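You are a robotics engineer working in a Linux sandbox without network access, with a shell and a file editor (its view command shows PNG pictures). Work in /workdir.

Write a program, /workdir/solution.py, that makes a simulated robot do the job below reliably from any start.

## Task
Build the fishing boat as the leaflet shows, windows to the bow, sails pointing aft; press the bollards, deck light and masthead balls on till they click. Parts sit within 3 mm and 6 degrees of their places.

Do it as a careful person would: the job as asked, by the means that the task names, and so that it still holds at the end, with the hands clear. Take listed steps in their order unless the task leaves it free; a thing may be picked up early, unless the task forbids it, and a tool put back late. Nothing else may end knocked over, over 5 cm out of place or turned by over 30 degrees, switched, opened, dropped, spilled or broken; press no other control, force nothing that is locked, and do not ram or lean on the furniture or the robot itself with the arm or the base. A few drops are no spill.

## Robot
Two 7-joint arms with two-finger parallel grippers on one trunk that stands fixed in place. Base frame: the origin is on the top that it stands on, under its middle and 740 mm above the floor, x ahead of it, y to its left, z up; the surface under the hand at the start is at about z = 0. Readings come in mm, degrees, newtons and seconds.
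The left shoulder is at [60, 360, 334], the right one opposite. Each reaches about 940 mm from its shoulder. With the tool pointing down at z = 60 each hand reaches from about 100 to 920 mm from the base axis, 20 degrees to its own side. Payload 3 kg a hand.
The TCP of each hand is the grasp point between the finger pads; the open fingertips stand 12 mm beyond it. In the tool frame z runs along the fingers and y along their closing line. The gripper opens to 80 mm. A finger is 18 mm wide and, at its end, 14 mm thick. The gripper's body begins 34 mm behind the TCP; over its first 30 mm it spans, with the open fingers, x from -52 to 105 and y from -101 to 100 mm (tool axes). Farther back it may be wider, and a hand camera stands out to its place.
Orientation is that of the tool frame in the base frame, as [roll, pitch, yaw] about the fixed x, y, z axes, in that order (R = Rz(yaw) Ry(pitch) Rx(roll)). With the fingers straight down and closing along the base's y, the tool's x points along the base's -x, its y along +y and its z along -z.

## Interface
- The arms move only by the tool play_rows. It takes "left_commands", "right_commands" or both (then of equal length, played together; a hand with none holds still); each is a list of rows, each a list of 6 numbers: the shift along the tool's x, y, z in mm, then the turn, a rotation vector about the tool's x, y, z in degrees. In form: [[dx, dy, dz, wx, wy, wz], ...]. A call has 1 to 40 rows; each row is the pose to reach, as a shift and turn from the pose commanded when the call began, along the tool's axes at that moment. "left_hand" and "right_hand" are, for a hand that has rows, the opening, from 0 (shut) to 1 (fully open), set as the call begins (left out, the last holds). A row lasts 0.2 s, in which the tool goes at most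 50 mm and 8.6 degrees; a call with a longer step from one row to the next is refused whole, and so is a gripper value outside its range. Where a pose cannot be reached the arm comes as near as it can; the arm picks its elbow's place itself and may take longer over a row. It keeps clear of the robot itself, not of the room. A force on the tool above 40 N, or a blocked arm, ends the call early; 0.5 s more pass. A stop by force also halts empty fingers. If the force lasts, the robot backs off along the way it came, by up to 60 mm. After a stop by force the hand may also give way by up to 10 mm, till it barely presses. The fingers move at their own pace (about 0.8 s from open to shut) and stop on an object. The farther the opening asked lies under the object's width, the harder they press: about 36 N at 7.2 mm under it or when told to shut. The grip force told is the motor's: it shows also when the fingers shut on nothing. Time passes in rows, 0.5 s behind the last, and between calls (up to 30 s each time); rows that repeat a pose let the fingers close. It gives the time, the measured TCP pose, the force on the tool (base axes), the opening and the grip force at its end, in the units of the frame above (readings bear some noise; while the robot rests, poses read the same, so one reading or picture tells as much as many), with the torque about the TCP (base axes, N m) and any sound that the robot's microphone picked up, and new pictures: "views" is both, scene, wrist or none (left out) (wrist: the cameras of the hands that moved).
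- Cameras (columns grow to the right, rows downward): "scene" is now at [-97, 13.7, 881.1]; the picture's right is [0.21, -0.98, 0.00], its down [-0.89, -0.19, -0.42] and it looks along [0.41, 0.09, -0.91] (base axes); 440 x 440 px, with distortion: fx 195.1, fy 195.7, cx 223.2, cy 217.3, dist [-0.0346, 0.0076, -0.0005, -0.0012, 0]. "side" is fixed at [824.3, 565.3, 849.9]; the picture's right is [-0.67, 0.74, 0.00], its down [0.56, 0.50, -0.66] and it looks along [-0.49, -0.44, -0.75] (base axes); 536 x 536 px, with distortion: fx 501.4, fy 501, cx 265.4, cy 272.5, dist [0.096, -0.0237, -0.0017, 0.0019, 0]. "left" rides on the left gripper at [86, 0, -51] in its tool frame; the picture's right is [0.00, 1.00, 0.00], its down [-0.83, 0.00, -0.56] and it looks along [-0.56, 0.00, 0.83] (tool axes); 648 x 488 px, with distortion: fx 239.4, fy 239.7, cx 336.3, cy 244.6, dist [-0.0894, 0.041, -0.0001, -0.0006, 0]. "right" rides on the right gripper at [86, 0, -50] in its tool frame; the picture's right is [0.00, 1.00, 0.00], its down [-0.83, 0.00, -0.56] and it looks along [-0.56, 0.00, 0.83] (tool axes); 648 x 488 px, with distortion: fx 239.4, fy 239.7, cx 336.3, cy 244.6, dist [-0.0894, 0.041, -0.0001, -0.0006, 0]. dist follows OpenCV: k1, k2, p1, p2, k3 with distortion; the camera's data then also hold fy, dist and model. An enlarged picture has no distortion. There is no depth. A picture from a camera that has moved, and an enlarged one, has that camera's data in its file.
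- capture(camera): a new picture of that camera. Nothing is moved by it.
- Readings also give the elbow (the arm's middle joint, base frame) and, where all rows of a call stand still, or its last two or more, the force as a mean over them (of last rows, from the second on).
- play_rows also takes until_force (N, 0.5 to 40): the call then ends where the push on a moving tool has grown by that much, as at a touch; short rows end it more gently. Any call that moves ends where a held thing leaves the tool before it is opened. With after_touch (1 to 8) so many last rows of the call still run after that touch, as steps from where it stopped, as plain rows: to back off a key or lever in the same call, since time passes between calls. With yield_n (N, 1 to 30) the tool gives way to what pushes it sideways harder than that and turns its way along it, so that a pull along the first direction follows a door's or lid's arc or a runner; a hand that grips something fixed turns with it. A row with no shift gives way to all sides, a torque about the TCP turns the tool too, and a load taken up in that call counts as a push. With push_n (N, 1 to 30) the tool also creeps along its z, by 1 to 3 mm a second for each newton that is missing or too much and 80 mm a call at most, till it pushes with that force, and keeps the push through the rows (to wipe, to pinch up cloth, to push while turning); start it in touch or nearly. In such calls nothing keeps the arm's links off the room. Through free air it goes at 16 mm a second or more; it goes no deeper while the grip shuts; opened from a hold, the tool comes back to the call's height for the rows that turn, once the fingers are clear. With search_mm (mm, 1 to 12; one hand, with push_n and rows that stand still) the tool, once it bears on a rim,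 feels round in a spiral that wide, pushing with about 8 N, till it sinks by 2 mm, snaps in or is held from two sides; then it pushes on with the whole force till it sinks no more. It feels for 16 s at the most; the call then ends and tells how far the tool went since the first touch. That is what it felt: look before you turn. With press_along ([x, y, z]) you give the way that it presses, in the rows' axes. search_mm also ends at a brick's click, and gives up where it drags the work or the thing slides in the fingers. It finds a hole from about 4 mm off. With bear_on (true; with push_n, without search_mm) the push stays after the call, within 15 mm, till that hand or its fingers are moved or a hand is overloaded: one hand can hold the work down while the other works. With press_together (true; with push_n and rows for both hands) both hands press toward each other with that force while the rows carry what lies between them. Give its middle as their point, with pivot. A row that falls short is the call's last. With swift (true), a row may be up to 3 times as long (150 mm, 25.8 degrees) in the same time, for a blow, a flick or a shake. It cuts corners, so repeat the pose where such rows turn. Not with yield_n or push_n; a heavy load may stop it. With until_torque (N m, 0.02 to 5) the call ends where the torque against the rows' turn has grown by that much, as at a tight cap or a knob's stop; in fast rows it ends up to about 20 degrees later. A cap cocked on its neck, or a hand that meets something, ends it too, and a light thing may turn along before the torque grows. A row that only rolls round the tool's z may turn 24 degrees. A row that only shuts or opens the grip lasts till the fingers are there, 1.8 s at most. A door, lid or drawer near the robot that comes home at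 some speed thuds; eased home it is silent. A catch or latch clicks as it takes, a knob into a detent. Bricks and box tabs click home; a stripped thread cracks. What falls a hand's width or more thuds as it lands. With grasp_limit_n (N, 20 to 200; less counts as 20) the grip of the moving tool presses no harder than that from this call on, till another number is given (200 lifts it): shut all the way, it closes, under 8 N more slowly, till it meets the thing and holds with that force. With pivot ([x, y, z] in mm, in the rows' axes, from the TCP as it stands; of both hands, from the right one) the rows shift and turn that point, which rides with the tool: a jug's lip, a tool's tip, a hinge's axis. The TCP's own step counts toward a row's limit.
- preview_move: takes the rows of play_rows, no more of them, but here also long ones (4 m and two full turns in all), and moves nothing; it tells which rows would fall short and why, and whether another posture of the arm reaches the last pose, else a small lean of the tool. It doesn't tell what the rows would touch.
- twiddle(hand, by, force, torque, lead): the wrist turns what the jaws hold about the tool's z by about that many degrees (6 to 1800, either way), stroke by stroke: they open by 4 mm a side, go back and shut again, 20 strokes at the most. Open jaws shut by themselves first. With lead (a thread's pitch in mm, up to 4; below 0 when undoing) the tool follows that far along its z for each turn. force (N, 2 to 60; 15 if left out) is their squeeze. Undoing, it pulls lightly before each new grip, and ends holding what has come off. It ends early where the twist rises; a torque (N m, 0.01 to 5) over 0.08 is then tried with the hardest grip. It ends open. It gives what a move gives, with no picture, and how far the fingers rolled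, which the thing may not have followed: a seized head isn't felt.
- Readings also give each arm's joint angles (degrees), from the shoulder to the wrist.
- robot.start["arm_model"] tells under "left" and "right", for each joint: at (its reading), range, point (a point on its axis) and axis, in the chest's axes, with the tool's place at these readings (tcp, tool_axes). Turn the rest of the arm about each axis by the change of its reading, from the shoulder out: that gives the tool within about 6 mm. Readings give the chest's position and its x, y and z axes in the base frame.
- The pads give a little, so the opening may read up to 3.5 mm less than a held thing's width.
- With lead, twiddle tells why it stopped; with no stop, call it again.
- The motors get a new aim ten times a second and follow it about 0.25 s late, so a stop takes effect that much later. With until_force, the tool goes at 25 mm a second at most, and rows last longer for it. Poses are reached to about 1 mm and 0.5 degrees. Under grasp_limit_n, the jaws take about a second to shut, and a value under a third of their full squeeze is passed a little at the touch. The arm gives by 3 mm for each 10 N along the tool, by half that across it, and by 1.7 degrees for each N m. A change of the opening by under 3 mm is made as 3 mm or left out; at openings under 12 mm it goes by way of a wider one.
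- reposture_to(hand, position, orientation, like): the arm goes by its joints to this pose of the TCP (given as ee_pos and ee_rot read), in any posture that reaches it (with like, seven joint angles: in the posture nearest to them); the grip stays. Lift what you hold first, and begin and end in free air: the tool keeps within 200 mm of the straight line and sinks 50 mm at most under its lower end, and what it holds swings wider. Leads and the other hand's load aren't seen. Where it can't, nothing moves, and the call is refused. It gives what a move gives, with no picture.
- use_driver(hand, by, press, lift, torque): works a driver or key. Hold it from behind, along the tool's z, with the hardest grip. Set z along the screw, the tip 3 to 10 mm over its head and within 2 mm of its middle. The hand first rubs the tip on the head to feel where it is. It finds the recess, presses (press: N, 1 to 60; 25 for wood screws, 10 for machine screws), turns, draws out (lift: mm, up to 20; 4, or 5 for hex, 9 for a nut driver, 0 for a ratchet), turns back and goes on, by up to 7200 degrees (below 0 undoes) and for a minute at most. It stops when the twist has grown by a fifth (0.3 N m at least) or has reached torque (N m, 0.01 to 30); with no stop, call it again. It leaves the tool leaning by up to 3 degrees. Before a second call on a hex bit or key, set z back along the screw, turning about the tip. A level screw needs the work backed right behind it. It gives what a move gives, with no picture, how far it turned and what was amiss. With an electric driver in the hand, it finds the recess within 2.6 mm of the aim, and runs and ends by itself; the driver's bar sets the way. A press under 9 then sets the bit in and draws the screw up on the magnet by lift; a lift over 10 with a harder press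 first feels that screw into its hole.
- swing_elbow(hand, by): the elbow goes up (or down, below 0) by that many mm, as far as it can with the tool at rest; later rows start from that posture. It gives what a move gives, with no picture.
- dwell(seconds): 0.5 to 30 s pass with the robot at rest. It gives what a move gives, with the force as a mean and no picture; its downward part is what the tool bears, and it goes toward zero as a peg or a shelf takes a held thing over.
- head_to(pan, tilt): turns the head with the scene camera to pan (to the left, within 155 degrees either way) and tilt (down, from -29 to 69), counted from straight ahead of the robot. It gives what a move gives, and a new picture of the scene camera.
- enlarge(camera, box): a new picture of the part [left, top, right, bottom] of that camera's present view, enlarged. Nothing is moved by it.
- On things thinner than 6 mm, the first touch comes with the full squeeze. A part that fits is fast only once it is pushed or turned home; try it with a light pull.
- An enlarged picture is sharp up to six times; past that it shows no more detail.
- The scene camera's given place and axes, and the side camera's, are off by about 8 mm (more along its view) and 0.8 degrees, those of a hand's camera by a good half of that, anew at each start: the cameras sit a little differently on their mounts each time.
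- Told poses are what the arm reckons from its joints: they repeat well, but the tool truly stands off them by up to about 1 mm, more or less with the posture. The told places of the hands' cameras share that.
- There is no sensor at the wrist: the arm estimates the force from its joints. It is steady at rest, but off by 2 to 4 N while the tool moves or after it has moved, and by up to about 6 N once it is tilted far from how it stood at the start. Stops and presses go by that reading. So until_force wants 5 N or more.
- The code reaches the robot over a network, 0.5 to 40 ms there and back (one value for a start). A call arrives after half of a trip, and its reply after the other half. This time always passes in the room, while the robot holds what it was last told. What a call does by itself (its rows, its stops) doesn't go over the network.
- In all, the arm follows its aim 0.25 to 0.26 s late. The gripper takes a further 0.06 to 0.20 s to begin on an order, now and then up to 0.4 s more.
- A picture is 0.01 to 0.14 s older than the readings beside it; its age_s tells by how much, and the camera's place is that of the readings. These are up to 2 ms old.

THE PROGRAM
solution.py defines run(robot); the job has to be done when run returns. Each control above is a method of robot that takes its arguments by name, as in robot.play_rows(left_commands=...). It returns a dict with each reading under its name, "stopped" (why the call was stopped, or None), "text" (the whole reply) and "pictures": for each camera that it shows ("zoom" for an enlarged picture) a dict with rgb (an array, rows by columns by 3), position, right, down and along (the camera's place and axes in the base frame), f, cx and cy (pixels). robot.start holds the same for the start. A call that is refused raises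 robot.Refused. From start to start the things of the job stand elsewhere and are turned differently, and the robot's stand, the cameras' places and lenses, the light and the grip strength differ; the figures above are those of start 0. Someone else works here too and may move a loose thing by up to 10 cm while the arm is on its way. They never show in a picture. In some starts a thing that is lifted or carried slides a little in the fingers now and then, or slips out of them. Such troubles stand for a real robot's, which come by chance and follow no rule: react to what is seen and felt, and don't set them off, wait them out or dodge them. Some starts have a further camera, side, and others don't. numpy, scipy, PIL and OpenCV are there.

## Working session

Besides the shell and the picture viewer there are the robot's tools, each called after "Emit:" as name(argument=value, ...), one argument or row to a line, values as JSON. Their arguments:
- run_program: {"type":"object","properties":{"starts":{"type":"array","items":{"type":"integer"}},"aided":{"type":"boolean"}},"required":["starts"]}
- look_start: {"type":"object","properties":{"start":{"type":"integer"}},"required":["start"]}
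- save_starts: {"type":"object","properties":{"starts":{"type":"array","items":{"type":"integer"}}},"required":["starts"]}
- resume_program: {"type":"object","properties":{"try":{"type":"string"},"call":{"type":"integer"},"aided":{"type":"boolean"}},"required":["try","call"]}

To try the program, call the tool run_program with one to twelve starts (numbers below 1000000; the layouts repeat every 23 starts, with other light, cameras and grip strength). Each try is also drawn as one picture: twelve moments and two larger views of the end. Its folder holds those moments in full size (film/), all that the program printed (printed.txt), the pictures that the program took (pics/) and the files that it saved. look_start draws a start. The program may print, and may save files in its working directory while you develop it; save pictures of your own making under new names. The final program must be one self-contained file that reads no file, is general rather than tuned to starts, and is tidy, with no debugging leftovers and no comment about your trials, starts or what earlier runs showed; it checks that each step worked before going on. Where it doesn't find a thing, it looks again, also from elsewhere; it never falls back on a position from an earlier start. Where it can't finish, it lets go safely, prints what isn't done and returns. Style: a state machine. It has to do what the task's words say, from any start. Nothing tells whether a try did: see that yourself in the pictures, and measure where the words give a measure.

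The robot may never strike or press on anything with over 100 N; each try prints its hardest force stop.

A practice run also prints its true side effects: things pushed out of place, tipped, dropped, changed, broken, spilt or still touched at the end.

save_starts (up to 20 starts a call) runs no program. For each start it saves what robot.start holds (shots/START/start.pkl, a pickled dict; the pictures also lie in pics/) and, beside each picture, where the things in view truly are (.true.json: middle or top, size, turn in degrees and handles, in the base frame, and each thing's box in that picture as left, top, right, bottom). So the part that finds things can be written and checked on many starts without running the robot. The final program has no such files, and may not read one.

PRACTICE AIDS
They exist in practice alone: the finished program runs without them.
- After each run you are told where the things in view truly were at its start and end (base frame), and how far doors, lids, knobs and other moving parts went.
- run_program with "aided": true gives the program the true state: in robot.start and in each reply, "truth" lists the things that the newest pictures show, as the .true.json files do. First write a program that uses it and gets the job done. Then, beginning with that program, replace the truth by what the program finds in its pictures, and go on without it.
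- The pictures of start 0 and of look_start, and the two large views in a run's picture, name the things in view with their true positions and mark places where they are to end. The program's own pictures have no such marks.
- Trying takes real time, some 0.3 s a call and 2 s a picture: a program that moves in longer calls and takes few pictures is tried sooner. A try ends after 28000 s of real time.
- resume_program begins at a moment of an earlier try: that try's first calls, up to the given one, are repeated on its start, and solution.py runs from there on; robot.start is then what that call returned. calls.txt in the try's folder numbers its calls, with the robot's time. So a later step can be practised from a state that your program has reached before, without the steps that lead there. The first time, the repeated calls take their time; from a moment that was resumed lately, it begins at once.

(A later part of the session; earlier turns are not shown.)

```bash
cd /workdir && sed -n 1,330p src/i_scout.py
```

```text
# ---------------------------------------------------------------- finding things

ON_TABLE = (3, 3, 0, 0, 0, 4)       # how freely a fit may move a thing that rests on the table
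SPOT_HEIGHT = 12.0                  # how high over its floor the middle of an unknown part is taken to be
RAKE = 1.4                          # about how many degrees a mast leans aft under its sail


@dataclass
class Sighting:
    """A pose found in a picture, with how well the colours (cover) and the edges (share) agree."""

    kind: Kind
    pose: np.ndarray
    cover: float
    share: float

    @property
    def score(self):
        return self.cover + self.share

    @property
    def credible(self):
        return self.cover > 0.4 and self.share > 0.3 and self.score > 0.95


def settle(view, kind, matches, tries=3):
    """Fits the edges for the best few colour matches that differ in their turn; the best Sighting."""
    sightings, taken = [], []
    for cover, pose in matches:
        if cover < max(0.25, matches[0][0] - 0.2) or len(taken) == tries:
            break
        if all(np.linalg.norm(spin_of(inverse(other) @ pose)) > 25 for other in taken):
            taken.append(pose)
            upright_round = not kind.period and lean_of(pose) % 180 < 1
            spread = np.multiply(ON_TABLE, [1, 1, 1, 1, 1, not upright_round])
            pose, share = refine([view], kind.shape, pose, spread, about=kind.shape.middle)
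            sightings.append(Sighting(kind, pose, cover, share))
    return max(sightings, key=lambda sighting: sighting.score, default=Sighting(kind, matches[0][1], 0.0, 0.0))


def ringed(view, sighting):
    """How much of what the picture shows close round a sighting is bare table."""
    shape, middle = sighting.kind.shape, carry(sighting.pose, sighting.kind.shape.middle)
    rim = view.ground(view.project(carry(sighting.pose, shape.corners)), middle[2]) - middle
    ways = circle(1, 0, count=48)
    ring = middle + ways * ((rim @ ways.T).max(0)[:, None] + 3)
    ring = ring[view.shows(ring, view.screens, 3)]
    return (view.sample(view.mask("table"), ring).sum() + 1) / (len(ring) + 2)


def coverage(views, kind, pose):
    """How much of what the pictures would show of a part in that pose has its colours."""
    points, coloured = carry(pose, kind.shape.surface(2.5)), []
    for view in views:
        coloured += list(view.sample(view.mask(*kind.colours), points[view.shows(points, view.screens, 0.5)]))
    return sum(coloured) / (len(coloured) + 5)


def facing(views, kind, pose):
    """Above 0 where the pictures show a part's tokens as in that pose, below 0 where they show plain wall there."""
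    vote = 0.0
    for view, (middle, normal) in itertools.product(views, kind.tokens):
        points = carry(pose, middle + np.cross(normal, grid(*[(-1.3, 1.3)] * 3)))
        frontal = max(unit(view.eye - points[0]) @ pose[:3, :3] @ normal - 0.08, 0)
        walled = view.sample(view.mask(kind.colours[0], *kind.shaded), points)
        vote += frontal * np.mean(view.shows(points, view.screens, 1) * (1 - 2 * walled))
    return vote


def leaning(view, kind, pose):
    """How a part stands in the play of its socket, or of what carries it; it stands about at that pose."""
    turns = grid(span(2, 1), span(2, 1), span(4 * kind.swivels, 2))
    shifts = grid(span(2.5, 0.5), span(2.5, 0.5), [0.0])
    away = np.hypot(np.linalg.norm(turns * [1, 1, 0.4], axis=1)[:, None], np.linalg.norm(shifts, axis=1))
    poses = [pose @ frame(rotation=spin(turn)) for turn in turns]
    return search(view, kind.shape, poses, shifts, 1 / (1 + 0.03 * away))


def either_way(view, sighting, lying):
    """Fits a small round part by its edges alone, and both ways round if it lies; the better Sighting."""
    shape, middle = sighting.kind.shape, carry(sighting.pose, sighting.kind.shape.middle)
    found = []
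    for yaws in (span(87, 6), span(87, 6) + 180) if lying else ([0],):
        poses = [frame(middle, yaw) @ frame(-middle) @ sighting.pose for yaw in yaws]
        pose = search(view, shape, poses, grid(span(6, 0.4), span(6, 0.4), [0.0]))
        pose, share = refine([view], shape, pose, (3, 3, 0, 0, 0, 4 * lying), (5, 3, 2, 2), shape.middle)
        found.append(Sighting(sighting.kind, pose, sighting.cover, share))
    return max(found, key=lambda way: way.share * edge_count(view, shape, way.pose) ** 0.25)


def propped(view, sighting, floor):
    """Fits a part that may lean on something, given a Sighting of it as if it lay flat on the floor."""
    kind, shape = sighting.kind, sighting.kind.shape
    pixel, poses, found = view.project(carry(sighting.pose, shape.middle)), [], []
    for turn in grid(span(36, 12), span(36, 12), span(24, 12)):
        turned = frame(rotation=spin(turn) @ sighting.pose[:3, :3]) @ frame(-shape.middle)
        poses.append(shifted(turned, view.ground(pixel, floor - carry(turned, shape.corners)[:, 2].min())))
    matches = sweep(view, shape, kind.colours, poses, 8)[:20]
    for cover, pose in matches + [(cover, way) for cover, pose in matches if kind.tokens for way in kind.flipped(pose)]:
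        pose, share = refine([view], shape, pose, (4, 4, 3, 8, 8, 8), (16, 11, 8, 5, 3, 2, 2), shape.middle)
        if carry(pose, shape.corners)[:, 2].min() > floor - 5:
            found.append(Sighting(kind, pose, cover, share))
    return max(found, key=lambda way: way.score, default=sighting)


def examine(view, kind, point, reach, rests, floor=0.0, tumbled=False):
    """The best Sighting of a part that lies on that floor in one of the rests, its middle seen about at the point."""
    best, pixel, sightings = None, view.project(point), []
    blends = floor > 0 and "wood" in kind.colours       # on the boat or the rack, only its main colour stands out
    for rest, period in rests:
        at = [*view.ground(pixel, floor + carry(rest, kind.shape.middle)[2])[:2], floor]
        poses = [frame(at, yaw) @ rest for yaw in np.arange(0, period or 1, 6 if kind.shape.radius < 55 else 3)]
        matches = sweep(view, kind.shape, kind.colours[:1] if blends else kind.colours, poses, reach)
        sighting = settle(view, kind, [(cover * (1 + blends), pose) for cover, pose in matches], 4)
        if not kind.period and kind.shape.radius < 20 and sighting.cover > 0.4:
            sighting = either_way(view, sighting, period > 0)
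        sightings.append(sighting)
        if best is None or sighting.score > best.score + 0.12:
            best = sighting
        if best.score > 1.7:
            break
    for sighting in sorted(sightings, key=lambda flat: -flat.cover) if tumbled else ():
        if best.share < 0.6 and sighting.cover > max(0.55, best.cover - 0.2):
            sighting = propped(view, sighting, floor)
            best = sighting if sighting.share > max(0.55, best.share + 0.15) else best
    return best


class Scout:
    """Keeps the world up to date from the cameras' pictures."""

    def __init__(self, robot, world):
        self.robot, self.world = robot, world
        self.axes = np.arange(-100.0, 900, 10), np.arange(-850.0, 850, 10)
        self.cells = grid(*self.axes, [0.0])
        self.seen = np.zeros(len(self.cells), bool)     # cells of the table that a camera has had in free view
        self.bare = np.zeros(len(self.cells), bool)     # those that showed the table's own colour
        self.searched = np.zeros(len(self.cells), bool)     # those that a hand's camera has seen from near by
        self.strangers = []                             # spots that were looked at closely and are no part
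        self.tumbled = set()                            # the kinds of parts that may lie any way up
        self.lost = set()                               # the steps whose parts have gone missing
        self.head_correction = np.eye(4)

    def balanced(self, view, green=TABLE_GREEN):
        """Balances a wide picture by the table in it."""
        some = self.cells[::7][self.world.on_table(self.cells[::7], 80)]
        some = some[view.shows(some, self.world.screens(), 10)]
        return view.balance(np.median(view.sample(view.rgb, some), 0) if len(some) > 25 else green)

    def head_view(self, picture):
        view = View(picture, self.head_correction)
        view.robot = [self.world.beads(arm) for arm in self.world.arms]
        return self.balanced(view)

    def head_zoom(self):
        """The table as the head sees it, enlarged."""
        whole = View(self.robot.start["pictures"]["scene"])
        (near, right), (far, left) = self.world.table
        pixels = whole.project(grid([near + 100, far], [right - 40, left + 40], [0.0]))
        size = whole.size * min(1, np.max(np.ptp(pixels, axis=0) / whole.size))
        corner = np.clip((pixels.min(0) + pixels.max(0) - size) / 2, 0, whole.size - size)
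        box = np.r_[corner, corner + size].round().astype(int).tolist()
        return self.head_view(self.robot.enlarge(camera="scene", box=box)["pictures"]["zoom"])

    def measure_table(self, view, reach):
        """Moves the table's far, left and right edges to where its colour ends, if that shows in the picture."""
        table, screens = self.world.table, self.world.screens()
        for corner, axis in ((1, 0), (1, 1), (0, 1)):
            across = table[corner, axis] + (2 * corner - 1) * span(reach, 2)
            along = np.arange(table[0, 1 - axis] + 100, table[1, 1 - axis] - 30, 15)
            points = grid(along, across, [0.0])[:, [1 - axis, axis, 2]].reshape(len(along), -1, 3)
            green = view.sample(view.mask("table"), points) & view.frames(points, 3)
            green = ndimage.binary_opening(green, np.ones((1, 10)))
            last = len(across) - 1 - green[:, ::-1].argmax(1)
            lines = np.flatnonzero(last < len(across) - 5)
            lines = lines[view.shows(points[lines, last[lines] + 4], screens, 6)]
            ends = across[last[lines]]
            alike = np.abs(ends[:, None] - ends) < 7
            if len(ends) and alike.sum(1).max() >= 7:
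                table[corner, axis] = np.median(ends[alike[alike.sum(1).argmax()]])

    def find_furniture(self, view):
        """Finds the hull, the leaflet and the rack anywhere on the table; tells whether all three were there."""
        world = self.world
        middle = np.r_[world.table.mean(0), 0]
        for thing, yaws in ((world.hull, span(177, 6)), (world.leaflet, span(40, 4)), (world.rack, span(177, 6))):
            known = [other for other in (world.hull, world.leaflet) if other.pose is not None and other is not thing]
            view.screens = [(other.shape, other.pose) for other in known + world.fixtures]
            at, allowed = middle, None if thing is world.leaflet else world.on_table
            for reach in (500, 40):
                poses = [frame(at, yaw) for yaw in yaws]
                matches = sweep(view, thing.shape, thing.kind.colours, poses, reach, allowed)
                at = matches[0][1][:3, 3]
            cover, pose = matches[0]
            pose = search(view, thing.shape, [pose @ frame(yaw=yaw) for yaw in span(5, 1)],
                          grid(span(16, 2), span(16, 2), [0.0]))
            sighting = settle(view, thing.kind, [(cover, pose), *matches])
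            if not sighting.credible:
                return False
            thing.put(sighting.pose)
            thing.evidence = 0.0
        world.rack.put(max((world.rack.pose @ frame(yaw=yaw) for yaw in (0, 180)), key=self.rack_likeness(view)))
        return True

    def rack_likeness(self, view):
        """A measure of how well the rack, with what it holds, agrees with the picture in a given pose."""
        riders = self.world.riders(self.world.rack)

        def likeness(pose):
            on_rack = [np.eye(4), *(rider.local for rider in riders[1:])]
            return fit([(view, rider.shape) for rider in riders],
                       lambda x: [inverse(view.pose) @ pose @ nudge(x) @ local for local in on_rack],
                       (3, 3, 1e-3, 1e-3, 1e-3, 2), (3, 2))[1]

        return likeness

    def realign(self, view, hull):
        """Takes the hull's pose as a hand's camera has measured it, and corrects the head's findings by that."""
        error = (hull[:3, 3] - self.world.hull.pose[:3, 3]) * [1, 1, 0]
        view.pose = shifted(view.pose, error)
        self.head_correction = inverse(view.told) @ view.pose
        self.world.hull.put(hull)
        self.world.table += error[:2]
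        for thing in (self.world.rack, self.world.leaflet):
            thing.put(shifted(thing.pose, error))

    def track(self, view, thing):
        """Measures one of the large things anew. None: too little of it is in view; else whether it was there."""
        things, shape = self.world.laden(thing)
        view.screens = self.world.screens(things)
        points = carry(thing.pose, Sight(view, shape, inverse(view.pose) @ thing.pose).points)
        if len(points) < 100 or np.linalg.eigvalsh(np.cov(points[:, :2].T))[0] < 18 ** 2:
            return None
        before = refine([view], shape, thing.pose, (0.5, 0.5, 0, 0, 0, 0.2), (2, 2))[1]
        reach, yaws = (14, span(2, 1)) if thing.evidence else (22, span(16, 1))
        shifts, turned = grid(span(reach, 2), span(reach, 2), [0.0]), [thing.pose @ frame(yaw=yaw) for yaw in yaws]
        pose = search(view, shape, turned, shifts, nearness(shifts, 0.14 / reach))
        pose, share = refine([view], shape, pose, ON_TABLE, (4, 3, 2))
        evidence = share * len(points)
        seen = view.project(carry(pose @ inverse(thing.pose), points)) - view.project(points)
        moved = share > max(0.45, before + 0.1) and (before < 0.4 or np.abs(seen).max(1).mean() > 2.5)
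        if moved and (evidence > 0.8 * thing.evidence or (share > 0.65 and evidence > 250)):
            thing.put(pose)
            thing.evidence = evidence
        thing.evidence = max(thing.evidence, before * len(points))
        return max(share, before) > 0.3

    def note_bare(self, view):
        """Notes which cells the picture shows bare; returns those that it shows from well above."""
        rays = self.cells - view.eye
        shown = np.flatnonzero(np.linalg.norm(rays[:, :2], axis=1) < -1.2 * rays[:, 2])
        shown = shown[view.shows(self.cells[shown], self.world.screens(self.world.clutter), 6)]
        self.seen[shown] = True
        self.bare[shown] |= view.sample(view.mask("table"), self.cells[shown])
        return shown

    def next_target(self, hints):
        """The point of the table that is most worth a look, or None once all of it has been searched.

        hints: (point, how far round it a missing part may well be).
        """
        world = self.world
        left = np.flatnonzero(~self.searched & world.on_table(self.cells, 20) & (self.cells[:, 0] > 0))
        laden = [*world.riders(world.hull), *world.riders(world.rack)] if self.missing() else []
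        left = left[~screened(4000 * UP, self.cells[left], world.screens(laden), 8)]
        if not len(left):
            return None
        worth = np.zeros(len(self.cells))
        for point, reach in hints:
            away = np.linalg.norm(self.cells[left] - point * [1, 1, 0], axis=1)
            worth[left] += reach ** -2 / (1 + (away / reach) ** 4)
        worth *= np.where(self.bare, 1, 5)
        worth = ndimage.gaussian_filter(worth.reshape(len(self.axes[0]), -1), 7).ravel()
        target = self.cells[left[worth[left].argmax()]]
        self.searched |= np.linalg.norm(self.cells - target, axis=1) < 45
        return target

    def start_over(self):
        """Forgets where it has looked."""
        self.searched[:] = False
        self.strangers = []

    def map_clutter(self):
        """Takes what covers the table and is nothing known for an obstacle, and trusts the rest to be free."""
        world = self.world
        covered = np.flatnonzero(self.seen & ~self.bare & world.on_table(self.cells, 15))
        covered = covered[~screened(4000 * UP, self.cells[covered], world.screens(world.clutter), 22)]
        image = np.isin(np.arange(len(self.cells)), covered).reshape(len(self.axes[0]), -1)
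        labels, count = ndimage.label(ndimage.binary_opening(image, np.ones((3, 3))))
        world.clutter = []
        for label in range(1, count + 1):
            points = (self.cells[labels.ravel() == label, None, :2] + grid([-8, 8], [-8, 8])).reshape(-1, 2)
            outline = cv2.convexHull(points.astype(np.float32))[:, 0]
            world.clutter.append(fixture([prism(outline, 0, min(110.0, 1.5 * np.ptp(points, axis=0).max()))]))
        world.unknown = 0.0

    def loose(self, hand=None):
        """The parts that are not on the rack, on the boat or in that hand."""
        return [part for part in self.world.parts.values()
                if part.parent is None and (hand is None or part is not hand.load)]

    def missing(self):
        """The steps whose parts have been lost and not found again."""
        return [step for step in STEPS if step in self.lost and self.world.parts[step].pose is None]

    def forget_moved(self, view, hand):
        """Forgets the place of a loose part where the picture shows the bare table instead."""
        for part in self.loose(hand):
            if part.pose is not None and np.linalg.norm(part.pose[:3, 3] - view.eye) < 450:
                points = carry(part.pose, (part.shape.corners + part.shape.middle) / 2)
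                shown = view.shows(points, self.world.screens([part]), 3)
                if shown.mean() > 0.7 and view.sample(view.mask("table"), points[shown]).mean() > 0.8:
                    part.local = None

    def patches(self, view, foreign, floor, counts):
        """A halved picture's patches of a part's size, of the floor's points that count: (point, radius)."""
        where = np.argwhere(foreign)
        points = view.ground(2.0 * where[:, ::-1], floor + SPOT_HEIGHT * bool(floor))
        rays = points - view.eye
        asked = np.linalg.norm(rays[:, :2], axis=1) < -1.6 * rays[:, 2]
        asked[asked] = counts(points[asked])
        asked[asked] = view.shows(points[asked], self.world.screens(), 3.5)
        foreign[tuple(where.T)] = asked
        labels, count = ndimage.label(ndimage.binary_dilation(foreign))
        found = []
        for label in range(1, count + 1):
            pixels = 2.0 * np.argwhere(foreign & (labels == label))[:, ::-1]
            points = view.ground(pixels, floor + SPOT_HEIGHT)
            point = (points.min(0) + points.max(0)) / 2
```

```bash
cd /workdir && sed -n 330,610p src/i_scout.py
```

```text
            point = (points.min(0) + points.max(0)) / 2
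            pixel = 2 * (point - view.eye) @ view.pose[:3, 2] / view.focal[0]
            breadth = pixel + 4 * np.sqrt(abs(np.linalg.eigvalsh(np.cov(points[:, :2].T, bias=True))[0]))
            radius = np.linalg.norm(points - point, axis=1).max()
            if len(points) * pixel ** 2 > 45 and breadth > 7 and radius < 95 and view.within(pixels, 6).all():
                found.append((point, radius))
        return sorted(found, key=lambda spot: -spot[1])

    def spots(self, view):
        """What may be a part: on the table, anything unknown; on the boat and the rack, a lost part's colour."""
        world = self.world
        found = self.patches(view, ~view.mask("table")[::2, ::2], 0.0, lambda points: world.on_table(points, 8))
        for step, (thing, floor) in itertools.product(self.missing(), world.floors()):
            coloured = ndimage.binary_opening(view.mask(step.kind.colours[0]), np.ones((4, 4)))[::2, ::2]
            found += self.patches(view, coloured, floor, lambda points, under=thing: screened(
                4000 * UP, points - (SPOT_HEIGHT + 4) * UP, [(under.shape, under.pose)], -2))
        return found

    def rests(self, kind):
        """The ways in which a loose part of that kind may lie."""
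        return kind.rests if kind in self.tumbled else kind.usual_rests

    def lookalikes(self, kind, pose):
        """The other poses with that outline that a part may have: the other way up only if it has tumbled."""
        return [way for way in kind.flipped(pose) if kind in self.tumbled or way[:3, 2] @ pose[:3, 2] > 0]

    def faced(self, views, part, pose):
        """The pose or its lookalike, as the part's tokens say; in doubt, the way that it was known to stand."""
        def vote(way):
            alike = np.zeros(3) if part.pose is None else np.sum(way[:3, :3] * part.pose[:3, :3], 0).round()
            return facing(views, part.kind, way) + 0.05 * (alike[2] + alike[0] * (part.kind.period == 360))

        return max([pose, *self.lookalikes(part.kind, pose)], key=vote)

    def plainly_faced(self, views, part):
        """Whether the part's tokens, if it has any, rule out that it stands another way round."""
        kind = part.kind
        rivals = [facing(views, kind, way) for way in self.lookalikes(kind, part.pose) if kind.tokens]
        return facing(views, kind, part.pose) > max(rivals, default=-np.inf) + 0.3

    def identify(self, hand, point, radius):
        """Looks closely at a spot, and notes the part that lies there; tells whether there was one."""
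        view, floor = hand.look(point, 1.1 * radius + 12), round(point[2] - SPOT_HEIGHT)
        view.screens = self.world.screens([*self.loose(hand), *self.world.clutter])
        around = point + grid(span(radius + 2, 1), span(radius + 2, 1), [0.0])
        around = around[view.shows(around, self.world.screens(self.world.clutter))]
        kinds = [step.kind for step in self.missing()] if floor else [part.kind for part in self.loose(hand)]
        sightings = [examine(view, kind, point, 6 + max(0.4 * kind.shape.radius, radius - 0.7 * kind.shape.radius),
                             self.rests(kind), floor, kind in self.tumbled)
                     for kind in dict.fromkeys(kinds) if view.sample(view.mask(kind.colours[0]), around).sum() > 25]
        best = max(sightings, key=lambda sighting: sighting.score, default=None)
        if best is None or not best.credible or (best.share < 0.45 if floor else ringed(view, best) < 0.6):
            return False
        if best.kind is MAST and best.share < 0.6:      # one long edge will match almost anything
            return False

        def doubt(part):
            """It is the part known to lie there, else a missing one, else the nearest, which has been moved."""
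            return 12 if part.pose is None else gap(part.pose, best.pose)

        part = min((part for part in self.loose(hand) if part.kind is best.kind), key=doubt)
        if doubt(part) < 140:
            part.put(self.faced([view], part, best.pose))
        return doubt(part) < 140

    def look_at_pegs(self, hand, wide):
        """Looks whether a lost part has dropped on to its peg on the rack or on the boat."""
        world = self.world
        for step in self.missing():
            part, homes = world.parts[step], [(world.seat(step), world.hull)]
            for home, parent in homes + ([(world.rack.pose @ frame(step.racked), world.rack)] if step.racked else []):
                top = carry(home, [part.shape.high * UP])
                if part.pose is None and np.linalg.norm(top - wide.eye) < 450 and wide.shows(top, margin=15)[0]:
                    part.put(home, parent)
                    sighting = self.measure_fitted([self.close_view(hand, part, 30)], step, home)
                    if sighting.cover < 0.25 or sighting.share < 0.5:
                        part.local = part.parent = None

    def wide(self, hand):
        view = self.balanced(hand.look(), hand.green)
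        hand.green = view.green
        return view

    def scan(self, hand, view=None):
        """Takes in what a hand's camera shows; tells whether the hull and the rack still stand where they stood."""
        world = self.world
        view = view or self.wide(hand)
        steady = [self.track(view, thing) for thing in (world.hull, world.rack, world.leaflet)]
        if False in steady[:2]:
            return False
        self.measure_table(view, 40)
        self.forget_moved(view, hand)
        self.look_at_pegs(hand, view)
        tried = list(self.strangers)
        spots = self.spots(view)
        while spots:
            point, radius = spots.pop(0)
            if all(np.linalg.norm(point - other) + abs(radius - size) > 8 + size / 4 for other, size in tried):
                tried.append((point, radius))
                if not self.identify(hand, point, radius):
                    self.strangers.append((point, radius))
                elif radius > 20:
                    spots = self.spots(view)
        shown = self.note_bare(view)
        self.searched[shown] |= self.bare[shown]
        return True

    def close_view(self, hand, part, margin=8.0):
        """An enlarged picture of a part, with everything else as screens."""
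        view = hand.look(carry(part.pose, part.shape.corners), margin)
        view.screens = self.world.screens([part, *self.world.clutter])
        return view

    def find_again(self, hand, part):
        """Measures a part from close by; returns the view, or None, forgetting its place, if it isn't there."""
        view = self.close_view(hand, part, 16)
        if part.parent is None:
            lowest = carry(part.pose, part.shape.corners)[:, 2].min()
            rests = sorted(self.rests(part.kind), key=lambda rest: rest[0][2, :3] @ part.pose[2, :3] < 0.7)
            floor = min([0.0, *(top for _, top in self.world.floors())], key=lambda top: abs(top - lowest))
            sighting = examine(view, part.kind, carry(part.pose, part.shape.middle), 12, rests, floor,
                               part.kind in self.tumbled)
            pose, found = self.faced([view], part, sighting.pose), sighting.credible
        else:
            yaws = span(24 if part.kind.period else 0, 3)
            pose = search(view, part.shape, [part.pose @ frame(yaw=yaw) for yaw in yaws],
                          grid(span(4, 0.5), span(4, 0.5), [0.0]), 1 / (1 + 0.01 * np.sqrt(np.abs(yaws))[:, None]))
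            pose, share = refine([view], part.shape, pose, (1, 1, 0.3, 1, 1, 3 if part.kind.period else 0))
            found = share > 0.35
        if not found:
            part.local = part.parent = None
            return None
        part.put(pose, part.parent)
        return view

    @staticmethod
    def triangulate(views, part, pose):
        """A part's pose, height included, from views at several distances; None if the last shows it gone."""
        turn = 3 if part.kind.period or lean_of(pose) > 45 else 0
        lean = 0.05 if part.parent is None else 1.0
        pose, _ = refine(views, part.shape, pose, (1.5, 1.5, 1, lean, lean, turn), (8, 5, 3, 2, 2), part.shape.middle)
        hidden = edge_count(views[-1], part.shape, pose) < 30
        share = refine(views[-1:], part.shape, pose, (0.7, 0.7, 0.7, 0, 0, 0), (8, 4, 2))[1]
        return pose if hidden or share > 0.25 else None

    def measure_grip(self, hand, pressed=False):
        """Looks at the held part, since it may have sagged or swung between the pads, or been pressed up.

        A small part that has slid towards the camera looks much as if it had sagged, which is far likelier.
        """
        view, part = self.close_view(hand, hand.load), hand.load
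        shape, before = part.shape, part.pose
        pads = view.tool @ PAD_MIDDLE
        level = unit(np.cross(pads[:3, 1], UP))
        pads[:3, :3] = np.c_[level, pads[:3, 1], np.cross(level, pads[:3, 1])]
        size, lever = min(shape.radius / 40, 1) ** 2, max(0.4, shape.radius / 45)
        swings, twists = span(20 * size, 1 / lever), span(15 * part.kind.swivels, 1.5)
        slides = grid(span(8 * size, 0.5), [0], span(5, 0.5) + (4.5 if pressed else -3))
        turns = np.r_[lever * swings / size, 0.3 * twists]
        odds = 1 / (1 + 0.04 * np.hypot(np.hypot(slides[:, 0] / size, 0.5 * slides[:, 2]), turns[:, None]))
        poses = [*(pads @ frame(rotation=spin([0, swing, 0])) @ inverse(pads) @ before for swing in swings),
                 *(before @ frame(yaw=twist) for twist in twists)]
        spread = (0.4 * size, 0.5, 0.4, 0.5 * size, size, 2 if part.kind.swivels else 0.5 if part.kind.period else 0.01)
        guesses = [before, search(view, shape, poses, slides @ pads[:3, :3].T, odds)]
        if size == 1:
            top, moved_top = (carry(pose, shape.corners)[:, 2].max() for pose in guesses)
            sags = np.outer(np.arange(-2, top - pads[2, 3] + 5), -UP)
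            poses = [shifted(guesses[1], sag + (top - moved_top) * UP) for sag in sags]
            guesses.append(search(view, shape, poses, np.zeros((1, 3)), nearness(sags, 0.008)[:, None]))
        needed = 0.0
        for pose, widths in zip(guesses, ((4, 3, 2), (6, 4, 3, 2), (4, 3, 2))):
            x, share = fit([(view, shape)], lambda y: [inverse(view.pose) @ pads @ nudge(y) @ inverse(pads) @ pose],
                           spread, widths)
            if share >= needed:
                hand.grip, needed = inverse(pads @ nudge(x) @ inverse(pads) @ pose) @ view.tool, max(share + 0.08, 0.4)
        hand.stand(view.tool)

    def measure_seat(self, hand, step, wide):
        """The pose in which the held part will sit, from the hull or from the part that is to carry it."""
        world = self.world
        view = hand.look(carry(world.hull.pose, np.add(step.seat, step.slide * UP)), 0.6 * step.kind.shape.radius + 20)
        things, boat = world.laden(world.hull)
        wide.screens = view.screens = world.screens(things)
        hull, _ = refine([wide], boat, world.hull.pose, (2, 2, 1, 0.1, 0.1, 1), (3, 2, 2), step.seat)
        shifts = grid(span(5, 0.5), span(5, 0.5), [0.0])
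        hull = search(view, boat, [hull], shifts, nearness(shifts, 0.05))
        view.screens = world.screens([world.hull])
        world.hull.put(refine([view], HULL.shape, hull, (0.3, 0.3, 0, 0, 0, 0), (4, 3, 2))[0])
        if step.on:
            carrier = world.parts[step.on]
            carrier.local = frame(step.on.seat, yaw_of(carrier.local))
            if step.kind is BALL:
                self.measure_lean(view, step.on)
            wide.screens = view.screens = world.screens([carrier])
            spread = (0.5, 0.5, 0.3, 0.1, 0.1, 2) if carrier.kind.period else (0.2, 0.2, 0.1, 0.7, 0.7, 0)
            carrier.put(refine([wide, view], carrier.shape, carrier.pose, spread, (10, 7, 5, 3, 2, 2))[0], world.hull)
        return world.seat(step)

    def measure_lean(self, view, mast):
        """Finds how far its sail's weight has pulled a mast aft, in the play of the socket."""
        world, rigging = self.world, next(step for step in STEPS if step.on is mast and step.racked)
        bottom, canvas = rigging.seat[2] - mast.seat[2], world.parts[rigging]
        shape = rigged_mast_shape(bottom, bottom + canvas.shape.high[2])
        view.screens = world.screens([world.parts[mast], canvas])
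        leans = grid(span(2.25, 0.75), span(2.25, 0.75), [0.0])
        poses = [world.hull.pose @ frame(mast.seat, rotation=spin(lean - [0, RAKE, 0])) for lean in leans]
        pose = search(view, shape, poses, grid(span(0.8, 0.4), span(0.8, 0.4), [0.0]), nearness(leans, 0.04)[:, None])
        pose, _ = refine([view], shape, pose, (0.3, 0.3, 0.1, 0.5, 0.5, 0), (5, 3, 2))
        world.parts[mast].put(pose, world.hull)
        canvas.put(pose @ frame(bottom * UP, yaw_of(canvas.local)), world.hull)

    def measure_fitted(self, views, step, seat):
        """Fits a part to the pictures: in that seat, unless it clearly stands proud, turned or tipped."""
        part, kind, shape = self.world.parts[step], step.kind, step.kind.shape
        seat = aligned(kind, seat, part.pose)
        yaws, heights = span(180 if kind.period == 360 else 0, 3), np.arange(0, min(step.slide, 25) + 2, 0.5)
        odds = 1 / (1 + np.hypot(0.01 * heights, np.minimum(0.004 * np.abs(yaws), 0.05)[:, None]))
        turned = [seat @ frame(yaw=yaw) @ frame(rotation=spin([0, -RAKE * kind.swivels, 0])) for yaw in yaws]
        poses = [search(views[-1], shape, turned, np.zeros((1, 3)), odds[:, :1]) if kind.swivels else seat,
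                 search(views[-1], shape, turned, np.outer(heights, UP), odds)]
        if step.racked or step.on:
            poses = [leaning(views[-1], kind, pose) for pose in poses]
        for axis in () if kind.pegged else circle(1, 0, count=4):
            tipped = [frame(rotation=spin(axis * lean)) for lean in range(7, 21, 2)]
            tipped = [seat @ shifted(pose, -carry(pose, shape.corners)[:, 2].min() * UP) for pose in tipped]
            poses.append(search(views[-1], shape, tipped, np.outer(span(4, 0.5), seat[:3, :3] @ np.cross(axis, UP))))
        sightings = []
        for pose in [part.pose] * (len(views) - 1) + poses:
            pose, _ = refine(views, shape, pose, (0.4, 0.4, 0.5, 0.4, 0.4, 2 if kind.period else 0))
            shares = [refine([view], shape, pose, (0.4, 0.4, 0.2, 0, 0, 0), (4, 2))[1] for view in views]
            shown = [edge_count(view, shape, pose) + 1e-3 for view in views]
            sightings.append(Sighting(kind, pose, coverage(views, kind, pose), np.average(shares, weights=shown)))
        best = sightings[np.argmax([sighting.score + 0.15 * (k < len(views)) for k, sighting in enumerate(sightings)])]
        part.put(self.faced(views, part, best.pose), part.parent)
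        return best


def calibrate(hand, hull, hull_views, finger_views):
    """Finds how the hand's camera truly sits, from pictures of the hull and of the open fingers.

    Returns the hull's pose, or None if the pictures don't agree.
    """
    seen = []
    for view in hull_views:
        pose = search(view, HULL.shape, [hull @ frame(yaw=yaw) for yaw in span(3, 1)],
                      grid(span(36, 2), span(36, 2), span(12, 6)))
        seen.append(inverse(view.pose) @ refine([view], HULL.shape, pose, (5, 5, 5, 1, 1, 2))[0])
    start = hull_views[0].pose @ seen[0]
    start = frame(start[:3, 3] * [1, 1, 0], yaw_of(start))
    hull_pairs = [(view, HULL.shape) for view in hull_views]
    finger_pairs = [(view, FINGER) for view in finger_views for _ in range(2)]

    def hulls(x):
        return [inverse(view.told @ nudge(x)) @ start @ nudge(x[6:]) for view in hull_views]

    def fingers(x):
        return [inverse(hand.mount @ nudge(x)) @ frame(x[12:15]) @ pose
                for pose in finger_poses(80 + x[15])] * len(finger_views)

    def misses(x, tips=()):
        corners = HULL.shape.corners[::25]
        return np.concatenate([x / spread,
                               *((carry(a, corners) - carry(b, corners)).ravel() for a, b in zip(hulls(x), seen)),
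                               *(300 * (unit(finger[:3, 3]) - unit(tip)) for finger, tip in zip(fingers(x), tips))])

    spread = np.array([6, 6, 6, 1, 1, 1, 10, 10, 0.7, 0.1, 0.1, 3, 0.35, 0.35, 0.35, 0.4])
    x = least_squares(misses, np.zeros(len(spread)), loss="soft_l1").x
    tips = []
    for (view, _), finger in zip(finger_pairs, fingers(x)):
        view.robot = []
        shifts = grid(span(10, 0.4), span(10, 0.4), [0.0]) @ view.pose[:3, :3].T
        tips.append(carry(inverse(view.pose), search(view, FINGER, [view.pose @ finger], shifts)[:3, 3]))
    x = least_squares(misses, x, loss="soft_l1", args=(tips,)).x
    x, _ = fit(hull_pairs + finger_pairs, lambda y: hulls(y) + fingers(y), spread, (6, 5, 4, 3, 2, 2), x)
    checks = [*zip(hull_pairs, hulls(x)), *zip(finger_pairs, fingers(x))]
    shares = [fit([pair], lambda _, pose=pose: [pose], [1.0], (2,))[1] for pair, pose in checks]
    if min(min(shares[:len(hull_pairs)]), np.median(shares[len(hull_pairs):])) < 0.4:
        return None
    hand.correction, hand.mount = nudge(x), frame(-x[12:15]) @ hand.mount
    pose = start @ nudge(x[6:])
    return frame(pose[:3, 3] * [1, 1, 0], yaw_of(pose))
```

```bash
cd /workdir && cat src/d_kit.py; cat dev/ev.py
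```

```text
# ---------------------------------------------------------------- the kit, and the leaflet's steps
# A part's own axes: z up from its underside, x towards the bow once it is fitted.

DECK = 62.0
DECK_WIDTHS = [(-180.8, 41.2), (-160, 44.9), (-140, 48.05), (-120, 50.55), (-100, 52.65), (-80, 54.3), (-60, 55.4),
               (-40, 56.1), (-20, 56.45), (0, 56.5), (20, 56.2), (40, 55.2), (60, 53.35), (80, 50.3), (100, 45.5),
               (120, 38.75), (140, 29.8), (160, 18.1), (170, 11.2), (182.6, 1.5)]
DECK_EDGE = np.array(DECK_WIDTHS + [(x, -y) for x, y in DECK_WIDTHS[::-1]])
RAIL_EDGE = DECK_EDGE * [1.009, 1.0] + np.sign(DECK_EDGE) * [0.0, 1.8]
WINCH_PEG, FORE_SOCKET, HOLD = 140.6, 102.6, 31.6                           # places along the hull
SQUARE_POST, ROUND_POST, AFT_SOCKET, STERN_PEGS = -43, -90, -135.6, -164.6
RACK_TOP = 12.0
# The turns in which a part can rest on a table.
STANDS, UPENDED, LIES, ON_STERN = (0, 0, 0), (180, 0, 0), (0, 90, 0), (0, -90, 0)
ON_PORT, ON_STARBOARD, ON_LEECH, ON_DOME, ON_PEGS = (-90, 0, 0), (90, 0, 0), (0, -119, 0), (0, 157, 0), (0, 162, 0)
BOX_WAYS, DOME_WAYS = (STANDS, LIES, UPENDED, ON_PORT), (STANDS, LIES, UPENDED, ON_DOME)


def peg(radius, bottom, top, x=0.0, y=0.0):
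    return lathe([(radius, bottom), (radius, top - 0.9), (radius - 0.9, top)], x, y)


def hull_shape():
    solids = [lathe([(10.5, DECK), (10.5, 85)], FORE_SOCKET), lathe([(10.5, DECK), (10.5, 97)], AFT_SOCKET),
              peg(4, DECK, 80, WINCH_PEG), peg(4, DECK, 120, ROUND_POST), block(8, 8, DECK, 126, SQUARE_POST),
              peg(2.95, 126, 136, SQUARE_POST), peg(3, DECK, 71, STERN_PEGS, 26), peg(3, DECK, 71, STERN_PEGS, -26),
              block(79.6, 54, DECK, 69.5, HOLD)]
    marks = [circle(5.4, 85, FORE_SOCKET), circle(5.4, 97, AFT_SOCKET), prism(DECK_EDGE, 0, DECK)[1],
             prism(RAIL_EDGE, 0, DECK)[1], *(rectangle(34.4, 46.5, 69.5, HOLD + x) for x in (19, -19))]
    bilge = [(RAIL_EDGE * [0.85, 0.6] - [8, 0], 20), (RAIL_EDGE * [0.95, 0.92] - [5, 0], 36)]
    body = np.array([prism(edge, 0, z)[1] for edge, z in (*bilge, (RAIL_EDGE, DECK - 4), (RAIL_EDGE, DECK))])
    stand = [block(260, 100, 0, 10, -15), block(190, 92, 10, 36, -15)]
    return Shape(solids, marks, [body, *stand])


def rack_shape():
    sockets = [lathe([(11, RACK_TOP), (11, 37)], x, 35) for x in (75, -75)]
    pegs = [lathe([(4.5, RACK_TOP), (4.5, 62)], x, -35) for x in (75, -40)]
    return Shape([block(210, 119.4, 0, RACK_TOP - 0.6), *sockets], plain=pegs, step=2)


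def wheelhouse_shape():
    sides = [rectangle(15.6, 13, y, 9, 20)[:, [0, 2, 1]] for y in (23, -23)]
    front = [rectangle(11.5, 13, 20, y, 20)[:, [2, 0, 1]] for y in (-13.6, 0, 13.6)]
    return Shape([block(40, 46, 0, 32)], [rectangle(8.9, 8.9, 32), *sides, *front])


def rigged_mast_shape(bottom, top):
    """A mast's head over the sleeve of a sail, which reaches from `bottom` to `top`."""
    return Shape([lathe([(8, bottom), (8, top)]), peg(5, top, 130), peg(2.9, 130, 139.6)], [circle(6.3, top)], step=0.5)


@dataclass
class Side:
    """Where the pads can bear on a part."""

    axes: np.ndarray        # y runs across the part
    width: float
    length: float           # along x; 0 if it is round
    heights: tuple          # the range along z in which the pads find a hold
    holds: tuple            # the heights at which to grip it, the best first
    bite: float = 4.5       # how much of that range the pads have to cover
    swing: float = 0.0      # how far they turn a sail by its cloth as they shut
    dip: float = 0.0        # how far they first feel on downwards, to rest on that cloth


@dataclass(eq=False)
class Kind:
    """What parts of one make share."""

    shape: Shape
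    colours: tuple = ()             # its main colour first
    period: float = 0.0             # a turn that leaves it looking the same; 0: it is round
    widths: tuple = ()              # between the fingers along its y and its x; just one if they grip it by a round
    holds: tuple = ()               # heights at which to grip it, the best first
    grippable: tuple = (0, 0)       # the heights between which the pads find a hold
    skews: tuple = (0,)             # by how much the fingers may be turned round it
    clicks: bool = False
    pegged: bool = True             # a peg or socket keeps it upright on the boat
    ways: tuple = (STANDS, LIES, UPENDED)   # how it can rest on a table, the likeliest first
    flatwise: tuple = ()            # further sides, to take it by when it lies with their x upwards
    flips: tuple = ()               # the half turns about its middle that leave its outline alike, but not the part
    tokens: tuple = ()              # spots of another colour that tell those apart: (middle, outward normal)
    shaded: tuple = ()              # what its main colour passes for in the shade

    @property
    def swivels(self):
        """Whether it can turn on its peg and in the fingers, although it matters how it is turned."""
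        return self.period > 0 and len(self.widths) == 1

    def flipped(self, pose):
        return [pose @ frame(self.shape.middle, rotation=spin(flip)) @ frame(-self.shape.middle) for flip in self.flips]

    def sides(self):
        (width, length), height = (*self.widths, 0)[:2], self.shape.high[2]
        depth, reach = (self.grippable[1], width / 2) if length else (height, 2.5)
        sides = [*(Side(frame(yaw=skew), width, length, self.grippable, self.holds, swing=skew - np.clip(skew, -33, 33))
                   for skew in self.skews),
                 Side(frame(yaw=90), length, width, self.grippable, self.holds),
                 Side(frame(depth / 2 * UP, rotation=spin(ON_STARBOARD)), depth, length, (-reach, reach), (2.5,))]
        return tuple(side for side in sides if 0 < side.width <= 72)

    def rests(self):
        """For each of its ways, once it has settled: (pose with its middle over the origin, period)."""
        rests = []
        for way in self.ways:
            slopes = span(20 * (way not in (STANDS, ON_DOME)), 0.5)
            poses = [frame(rotation=spin([0, slope, 0]) @ spin(way)) @ frame(-self.shape.middle) for slope in slopes]
            heights = np.array([-carry(pose, self.shape.corners)[:, 2].min() for pose in poses])
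            k = np.where(heights == ndimage.minimum_filter1d(heights, 3), np.abs(slopes), np.inf).argmin()
            rests.append((raised(poses[k], heights[k]), self.period if way in (STANDS, UPENDED) else 360))
        return rests

    @property
    def usual_rests(self):
        """Those that it is found in unless it has tumbled."""
        return self.rests[:1 + self.ways.index(STANDS)] if STANDS in self.ways else self.rests


def lamp(colour):
    return Kind(Shape([lathe([(6.45, 0), (6.45, 12.9), (3.75, 16.8), (3.2, 17)])], [circle(3.6, 0)], step=0.6),
                (colour,), widths=(13,), holds=(10.5,), grippable=(0, 12))


def sail(colour, height, foot, head, holds):
    web = plate([(-7, 6), (-foot, 7), head, (-7, height - 2)], -1.5, 1.5)
    over_cloth = [Side(frame([0, 9.7 * face, 0], 90 * face), 16, 0, (0, height), (height - 12, height - 6), dip=8)
                  for face in (1, -1)]
    return Kind(Shape([lathe([(8, 0), (8, height)]), web], [circle(6.3, height)]), (colour,), 360, (16,), holds,
                (0, height), (0, 22, -22, 45, -45, 58, -58), ways=(ON_PORT, ON_STARBOARD, ON_LEECH),
                flatwise=over_cloth)


def fish_load(colour):
    corner = circle(1.8, 0, count=12)[:4, :2] + [14.1, 20]
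    outline = np.concatenate([corner, corner[::-1] * [-1, 1], -corner, corner[::-1] * [1, -1]])
    return Kind(Shape([prism(outline, 0, 24)], [rectangle(28.6, 40.3, 24)]), (colour, "white"), 180,
                (44, 32), (19, 22), (0, 24), pegged=False, ways=BOX_WAYS,
                flips=[UPENDED], tokens=[((x, 0, 20), UP) for x in (-9, 0, 9)])


HULL = Kind(hull_shape(), ("wood", "white", "black"), 360)
RACK = Kind(rack_shape(), ("wood", "white"), 360)
LEAFLET = Kind(Shape([plate([(0, 0), (153, 262), (156, 260), (4, 0)], -213, 213)],
                     plain=[plate([(4, 0), (156, 260), (200, 0)], -213, 213)], step=4, grain=6), ("white",), 360)
WINCH = Kind(Shape([lathe([(11, 0), (11, 3)]), lathe([(10.9, 3), (10.9, 19)]), lathe([(11, 19), (11, 22)])],
                   [circle(5.15, 22)]), ("moss", "wood", "black"),
             widths=(22,), holds=(13, 16), grippable=(0, 22), ways=(STANDS, LIES), flips=[UPENDED])
BOLLARD = Kind(Shape([lathe([(6.35, 0), (6, 11)]), lathe([(5.65, 2), (7.55, 15.5), (5.9, 17), (1.2, 18.2)])],
                     [circle(3.95, 0)], step=0.6),
               ("black",), widths=(15,), holds=(11, 13), grippable=(0, 16), clicks=True, ways=DOME_WAYS)
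DECKHOUSE = Kind(Shape([block(89.6, 53.6, 0, 26)], [rectangle(9, 9, 26, x) for x in (23.5, -23.5)]), ("white",),
                 180, (54, 90), (20, 25), (0, 26), ways=BOX_WAYS, flips=[UPENDED])
SMOKESTACK = Kind(Shape([lathe([(12.4, 0), (12.4, 46)]), lathe([(12.6, 27.4), (12.6, 37.6)])], [circle(4.8, 46)]),
                  ("black", "white"), widths=(25,), holds=(34, 40), grippable=(0, 46))
WHEELHOUSE = Kind(wheelhouse_shape(), ("gold", "black"), 360, (46, 40), (22, 28), (0, 32),
                  ways=(*BOX_WAYS, ON_STARBOARD, ON_STERN), flips=180 * np.eye(3)[::-1], shaded=("pine",),
                  tokens=(*(((20, y, 21.5), (1, 0, 0)) for y in (-13.6, 0, 13.6)),
                          *(((9, 23 * side, 21.5), (0, side, 0)) for side in (1, -1))))
ROOF = Kind(Shape([block(45.4, 57.4, 0, 7.8), *(peg(2.6, 7.8, 15, 0, y) for y in (20.5, -20.5))],
                  [rectangle(8.9, 8.9, 7.8)]), ("red",), 180, (58, 46), (9,), (0, 8),
            ways=(STANDS, ON_PEGS, LIES, ON_PORT), flips=[UPENDED], tokens=[((0, y, 14), UP) for y in (20.5, -20.5)])
DECK_LIGHT = Kind(Shape([lathe([(7.5, 0), (7.9, 1.5), (7.9, 14.9), (6.8, 17), (5.3, 19), (2.3, 20.2)])],
                        [circle(3.95, 0)], step=0.6),
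                  ("gold",), widths=(16,), holds=(11, 13), grippable=(0, 15), clicks=True,
                  ways=(LIES, STANDS, UPENDED, ON_DOME))
MAST = Kind(Shape([peg(5, 18.2, 130), peg(2.9, 130, 139.6)], plain=[lathe([(5, 0), (5, 18.2)])]),
            ("pine", "black"), widths=(10,), holds=(112, 122), grippable=(0, 130), ways=(LIES, STANDS),
            flips=[UPENDED], tokens=[(5 * way + 14 * UP, way) for way in circle(1, 0, count=4)])
COLLAR = Kind(Shape([peg(9.6, 0, 15.8)], [circle(6.3, 15.8)], step=0.6), ("gold", "black"),
              widths=(19,), holds=(10,), grippable=(0, 16), ways=(STANDS, LIES), flips=[UPENDED])
ORANGE_SAIL = sail("orange", 85, 78, (-43, 71), (76, 82))
WHITE_SAIL = sail("white", 72, 56, (-31, 59.5), (66, 72))
BALL = Kind(Shape([lathe([(7.4, 0), (7.4, 10.4), (5.6, 14.2), (2.9, 15.9), (1, 16.6)])], [circle(3.95, 0)], step=0.6),
            ("blue",), widths=(15,), holds=(10,), grippable=(0, 12), clicks=True, ways=DOME_WAYS)


@dataclass(eq=False)
class Step:
    """A part and its seat on the hull."""

    name: str
    kind: Kind
    seat: tuple                     # (x, y, z) of the part's underside, in the hull's axes
    slide: float                    # how far above its seat it meets the peg or socket
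    racked: tuple = None            # where on the rack it is kept, for those that are
    on: "Step" = None               # the part that it is set on, if that is not the hull
    early: tuple = (0,)             # how far above its seat it may be let go, to slide down by itself


CABIN_ROOF = Step("cabin roof", ROOF, (SQUARE_POST, 0, 120), 16)
FORE_MAST = Step("fore mast", MAST, (FORE_SOCKET, 0, DECK), 23, (75, 35, RACK_TOP))
AFT_MAST = Step("aft mast", MAST, (AFT_SOCKET, 0, DECK), 35, (-75, 35, RACK_TOP))
STEPS = [
    Step("winch drum", WINCH, (WINCH_PEG, 0, DECK), 18),
    Step("port bollard", BOLLARD, (STERN_PEGS, 26, DECK), 9),
    Step("starboard bollard", BOLLARD, (STERN_PEGS, -26, DECK), 9),
    Step("orange fish load", fish_load("orange"), (HOLD + 19, 0, DECK), 7.5),
    Step("teal fish load", fish_load("teal"), (HOLD - 19, 0, DECK), 7.5),
    Step("deckhouse", DECKHOUSE, ((SQUARE_POST + ROUND_POST) / 2, 0, DECK), 74),
    Step("smokestack", SMOKESTACK, (ROUND_POST, 0, 88), 32),
    Step("wheelhouse", WHEELHOUSE, (SQUARE_POST, 0, 88), 48),
    CABIN_ROOF,
    Step("deck light", DECK_LIGHT, (SQUARE_POST, 0, 128), 9.7),
    Step("red side lamp", lamp("red"), (SQUARE_POST, 20.5, 128), 7, on=CABIN_ROOF),
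    Step("green side lamp", lamp("green"), (SQUARE_POST, -20.5, 128), 7, on=CABIN_ROOF),
    FORE_MAST,
    AFT_MAST,
    Step("mast collar", COLLAR, (FORE_SOCKET, 0, 85), 117, on=FORE_MAST, early=(0, 15, 30, 45, 60, 75)),
    Step("orange sail", ORANGE_SAIL, (FORE_SOCKET, 0, 101), 101, (75, -35, RACK_TOP), FORE_MAST),
    Step("white sail", WHITE_SAIL, (AFT_SOCKET, 0, 97), 105, (-40, -35, RACK_TOP), AFT_MAST, (0, 3, 6, 10)),
    Step("fore masthead ball", BALL, (FORE_SOCKET, 0, 192), 10, on=FORE_MAST),
    Step("aft masthead ball", BALL, (AFT_SOCKET, 0, 192), 10, on=AFT_MAST),
]


@functools.cache
def boat_shape(steps):
    """The hull with the parts of those steps in their seats."""
    pieces = [(HULL.shape, 0), *((step.kind.shape, step.seat) for step in steps)]
    return Shape(*([points + seat for shape, seat in pieces for points in shape.makeup[k]] for k in range(3)))
# offline access to the looks of a run: looks(RUN) -> events; stage(e) -> (builder, hand, view) as at that look
import sys,io,os,collections; A=sys.argv[1:]; sys.argv=['x']; exec(open('/workdir/dev/replay.py').read().split("if __name__")[0])
LOG=io.StringIO()
class R: n=0; t=0; f=None
REC=R
calls_of=functools.cache(calls_of)
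def runs(*specs): return [f'{int(d.split("/")[-1][:3])}_{d.split("start")[-1]}' for s in specs for d in sorted(glob.glob(f'/workdir/runs/{int(s.split("_")[0]):03d}_start{(s+"_*").split("_")[1]}'))]
@functools.cache
def looks(run):
    f=open(rundir(run)+'/events.pkl','rb'); out=[]
    while True:
        try: out.append(dict(pickle.load(f),run=run))
        except EOFError: return out
def at(run,call): return next(e for e in looks(run) if e['call']==call)
@functools.cache
def builder(run):
    F=Fake(run); F.by={c[0]:c for c in F.c}; b=Builder(F); b.fake=F; return b
class One:
    Refused=Exception
    def __init__(s,r): s.r=r
    def __getattr__(s,n): return lambda **k:s.r
def stage(e):
    b=builder(e['run']); W=b.world; by=restore(W,e); b.by=by
    for h in b.hands.values():
        d=e['hands'][h.name]; h.correction,h.mount,h.green=(np.array(d[k]) for k in('correction','mount','green'))
        h.load=by.get(d['load']); h.grip=None if d['grip'] is None else np.array(d['grip']); W.postures[h.arm]=np.array(d['q']); W.openings[h.arm]=e['open'][h.name]
    b.todo=[s for s in STEPS if s.name not in e['done']]; b.scout.tumbled={s.kind for s in STEPS if s.name in e['tumbled']}
    h=next(h for h in b.hands.values() if h.name==e['by']); r=with_pics(e['run'],e['call'],b.fake.by[e['call']][3])
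    h.robot=One(r); h.pose=np.eye(4)
    v=_look(h,*(() if h.name in r['pictures'] else (np.array([0.,0,200]),50))).balance(e['green']); v.call=e['call']
    return b,h,v
def truth_at(run,call):
    c=[c for c in calls_of(run) if c[0]<=call and isinstance(c[3],dict) and c[3].get('truth')]; return c[-1][3]['truth']
def crop(v,shape,poses,S=300,label='',grow=.62):
    px=v.project(carry(poses[0],shape.corners)); c=(px.min(0)+px.max(0))/2; r=np.ptp(px,axis=0).max()*grow; sc=min(S/2/r,6)
    im=draw(v,[(shape,p) for p in poses],sc)
    im=cv2.getRectSubPix(im,(S,S),tuple((c*sc).tolist())); cv2.putText(im,label,(3,14),0,.45,(255,255,0),1); return im
def sheet(ims,cols,path='/workdir/v/a.png'):
    ims=list(ims)
    while len(ims)%cols: ims.append(0*ims[0])
    cv2.imwrite(path,np.vstack([np.hstack(ims[i:i+cols]) for i in range(0,len(ims),cols)]))
```

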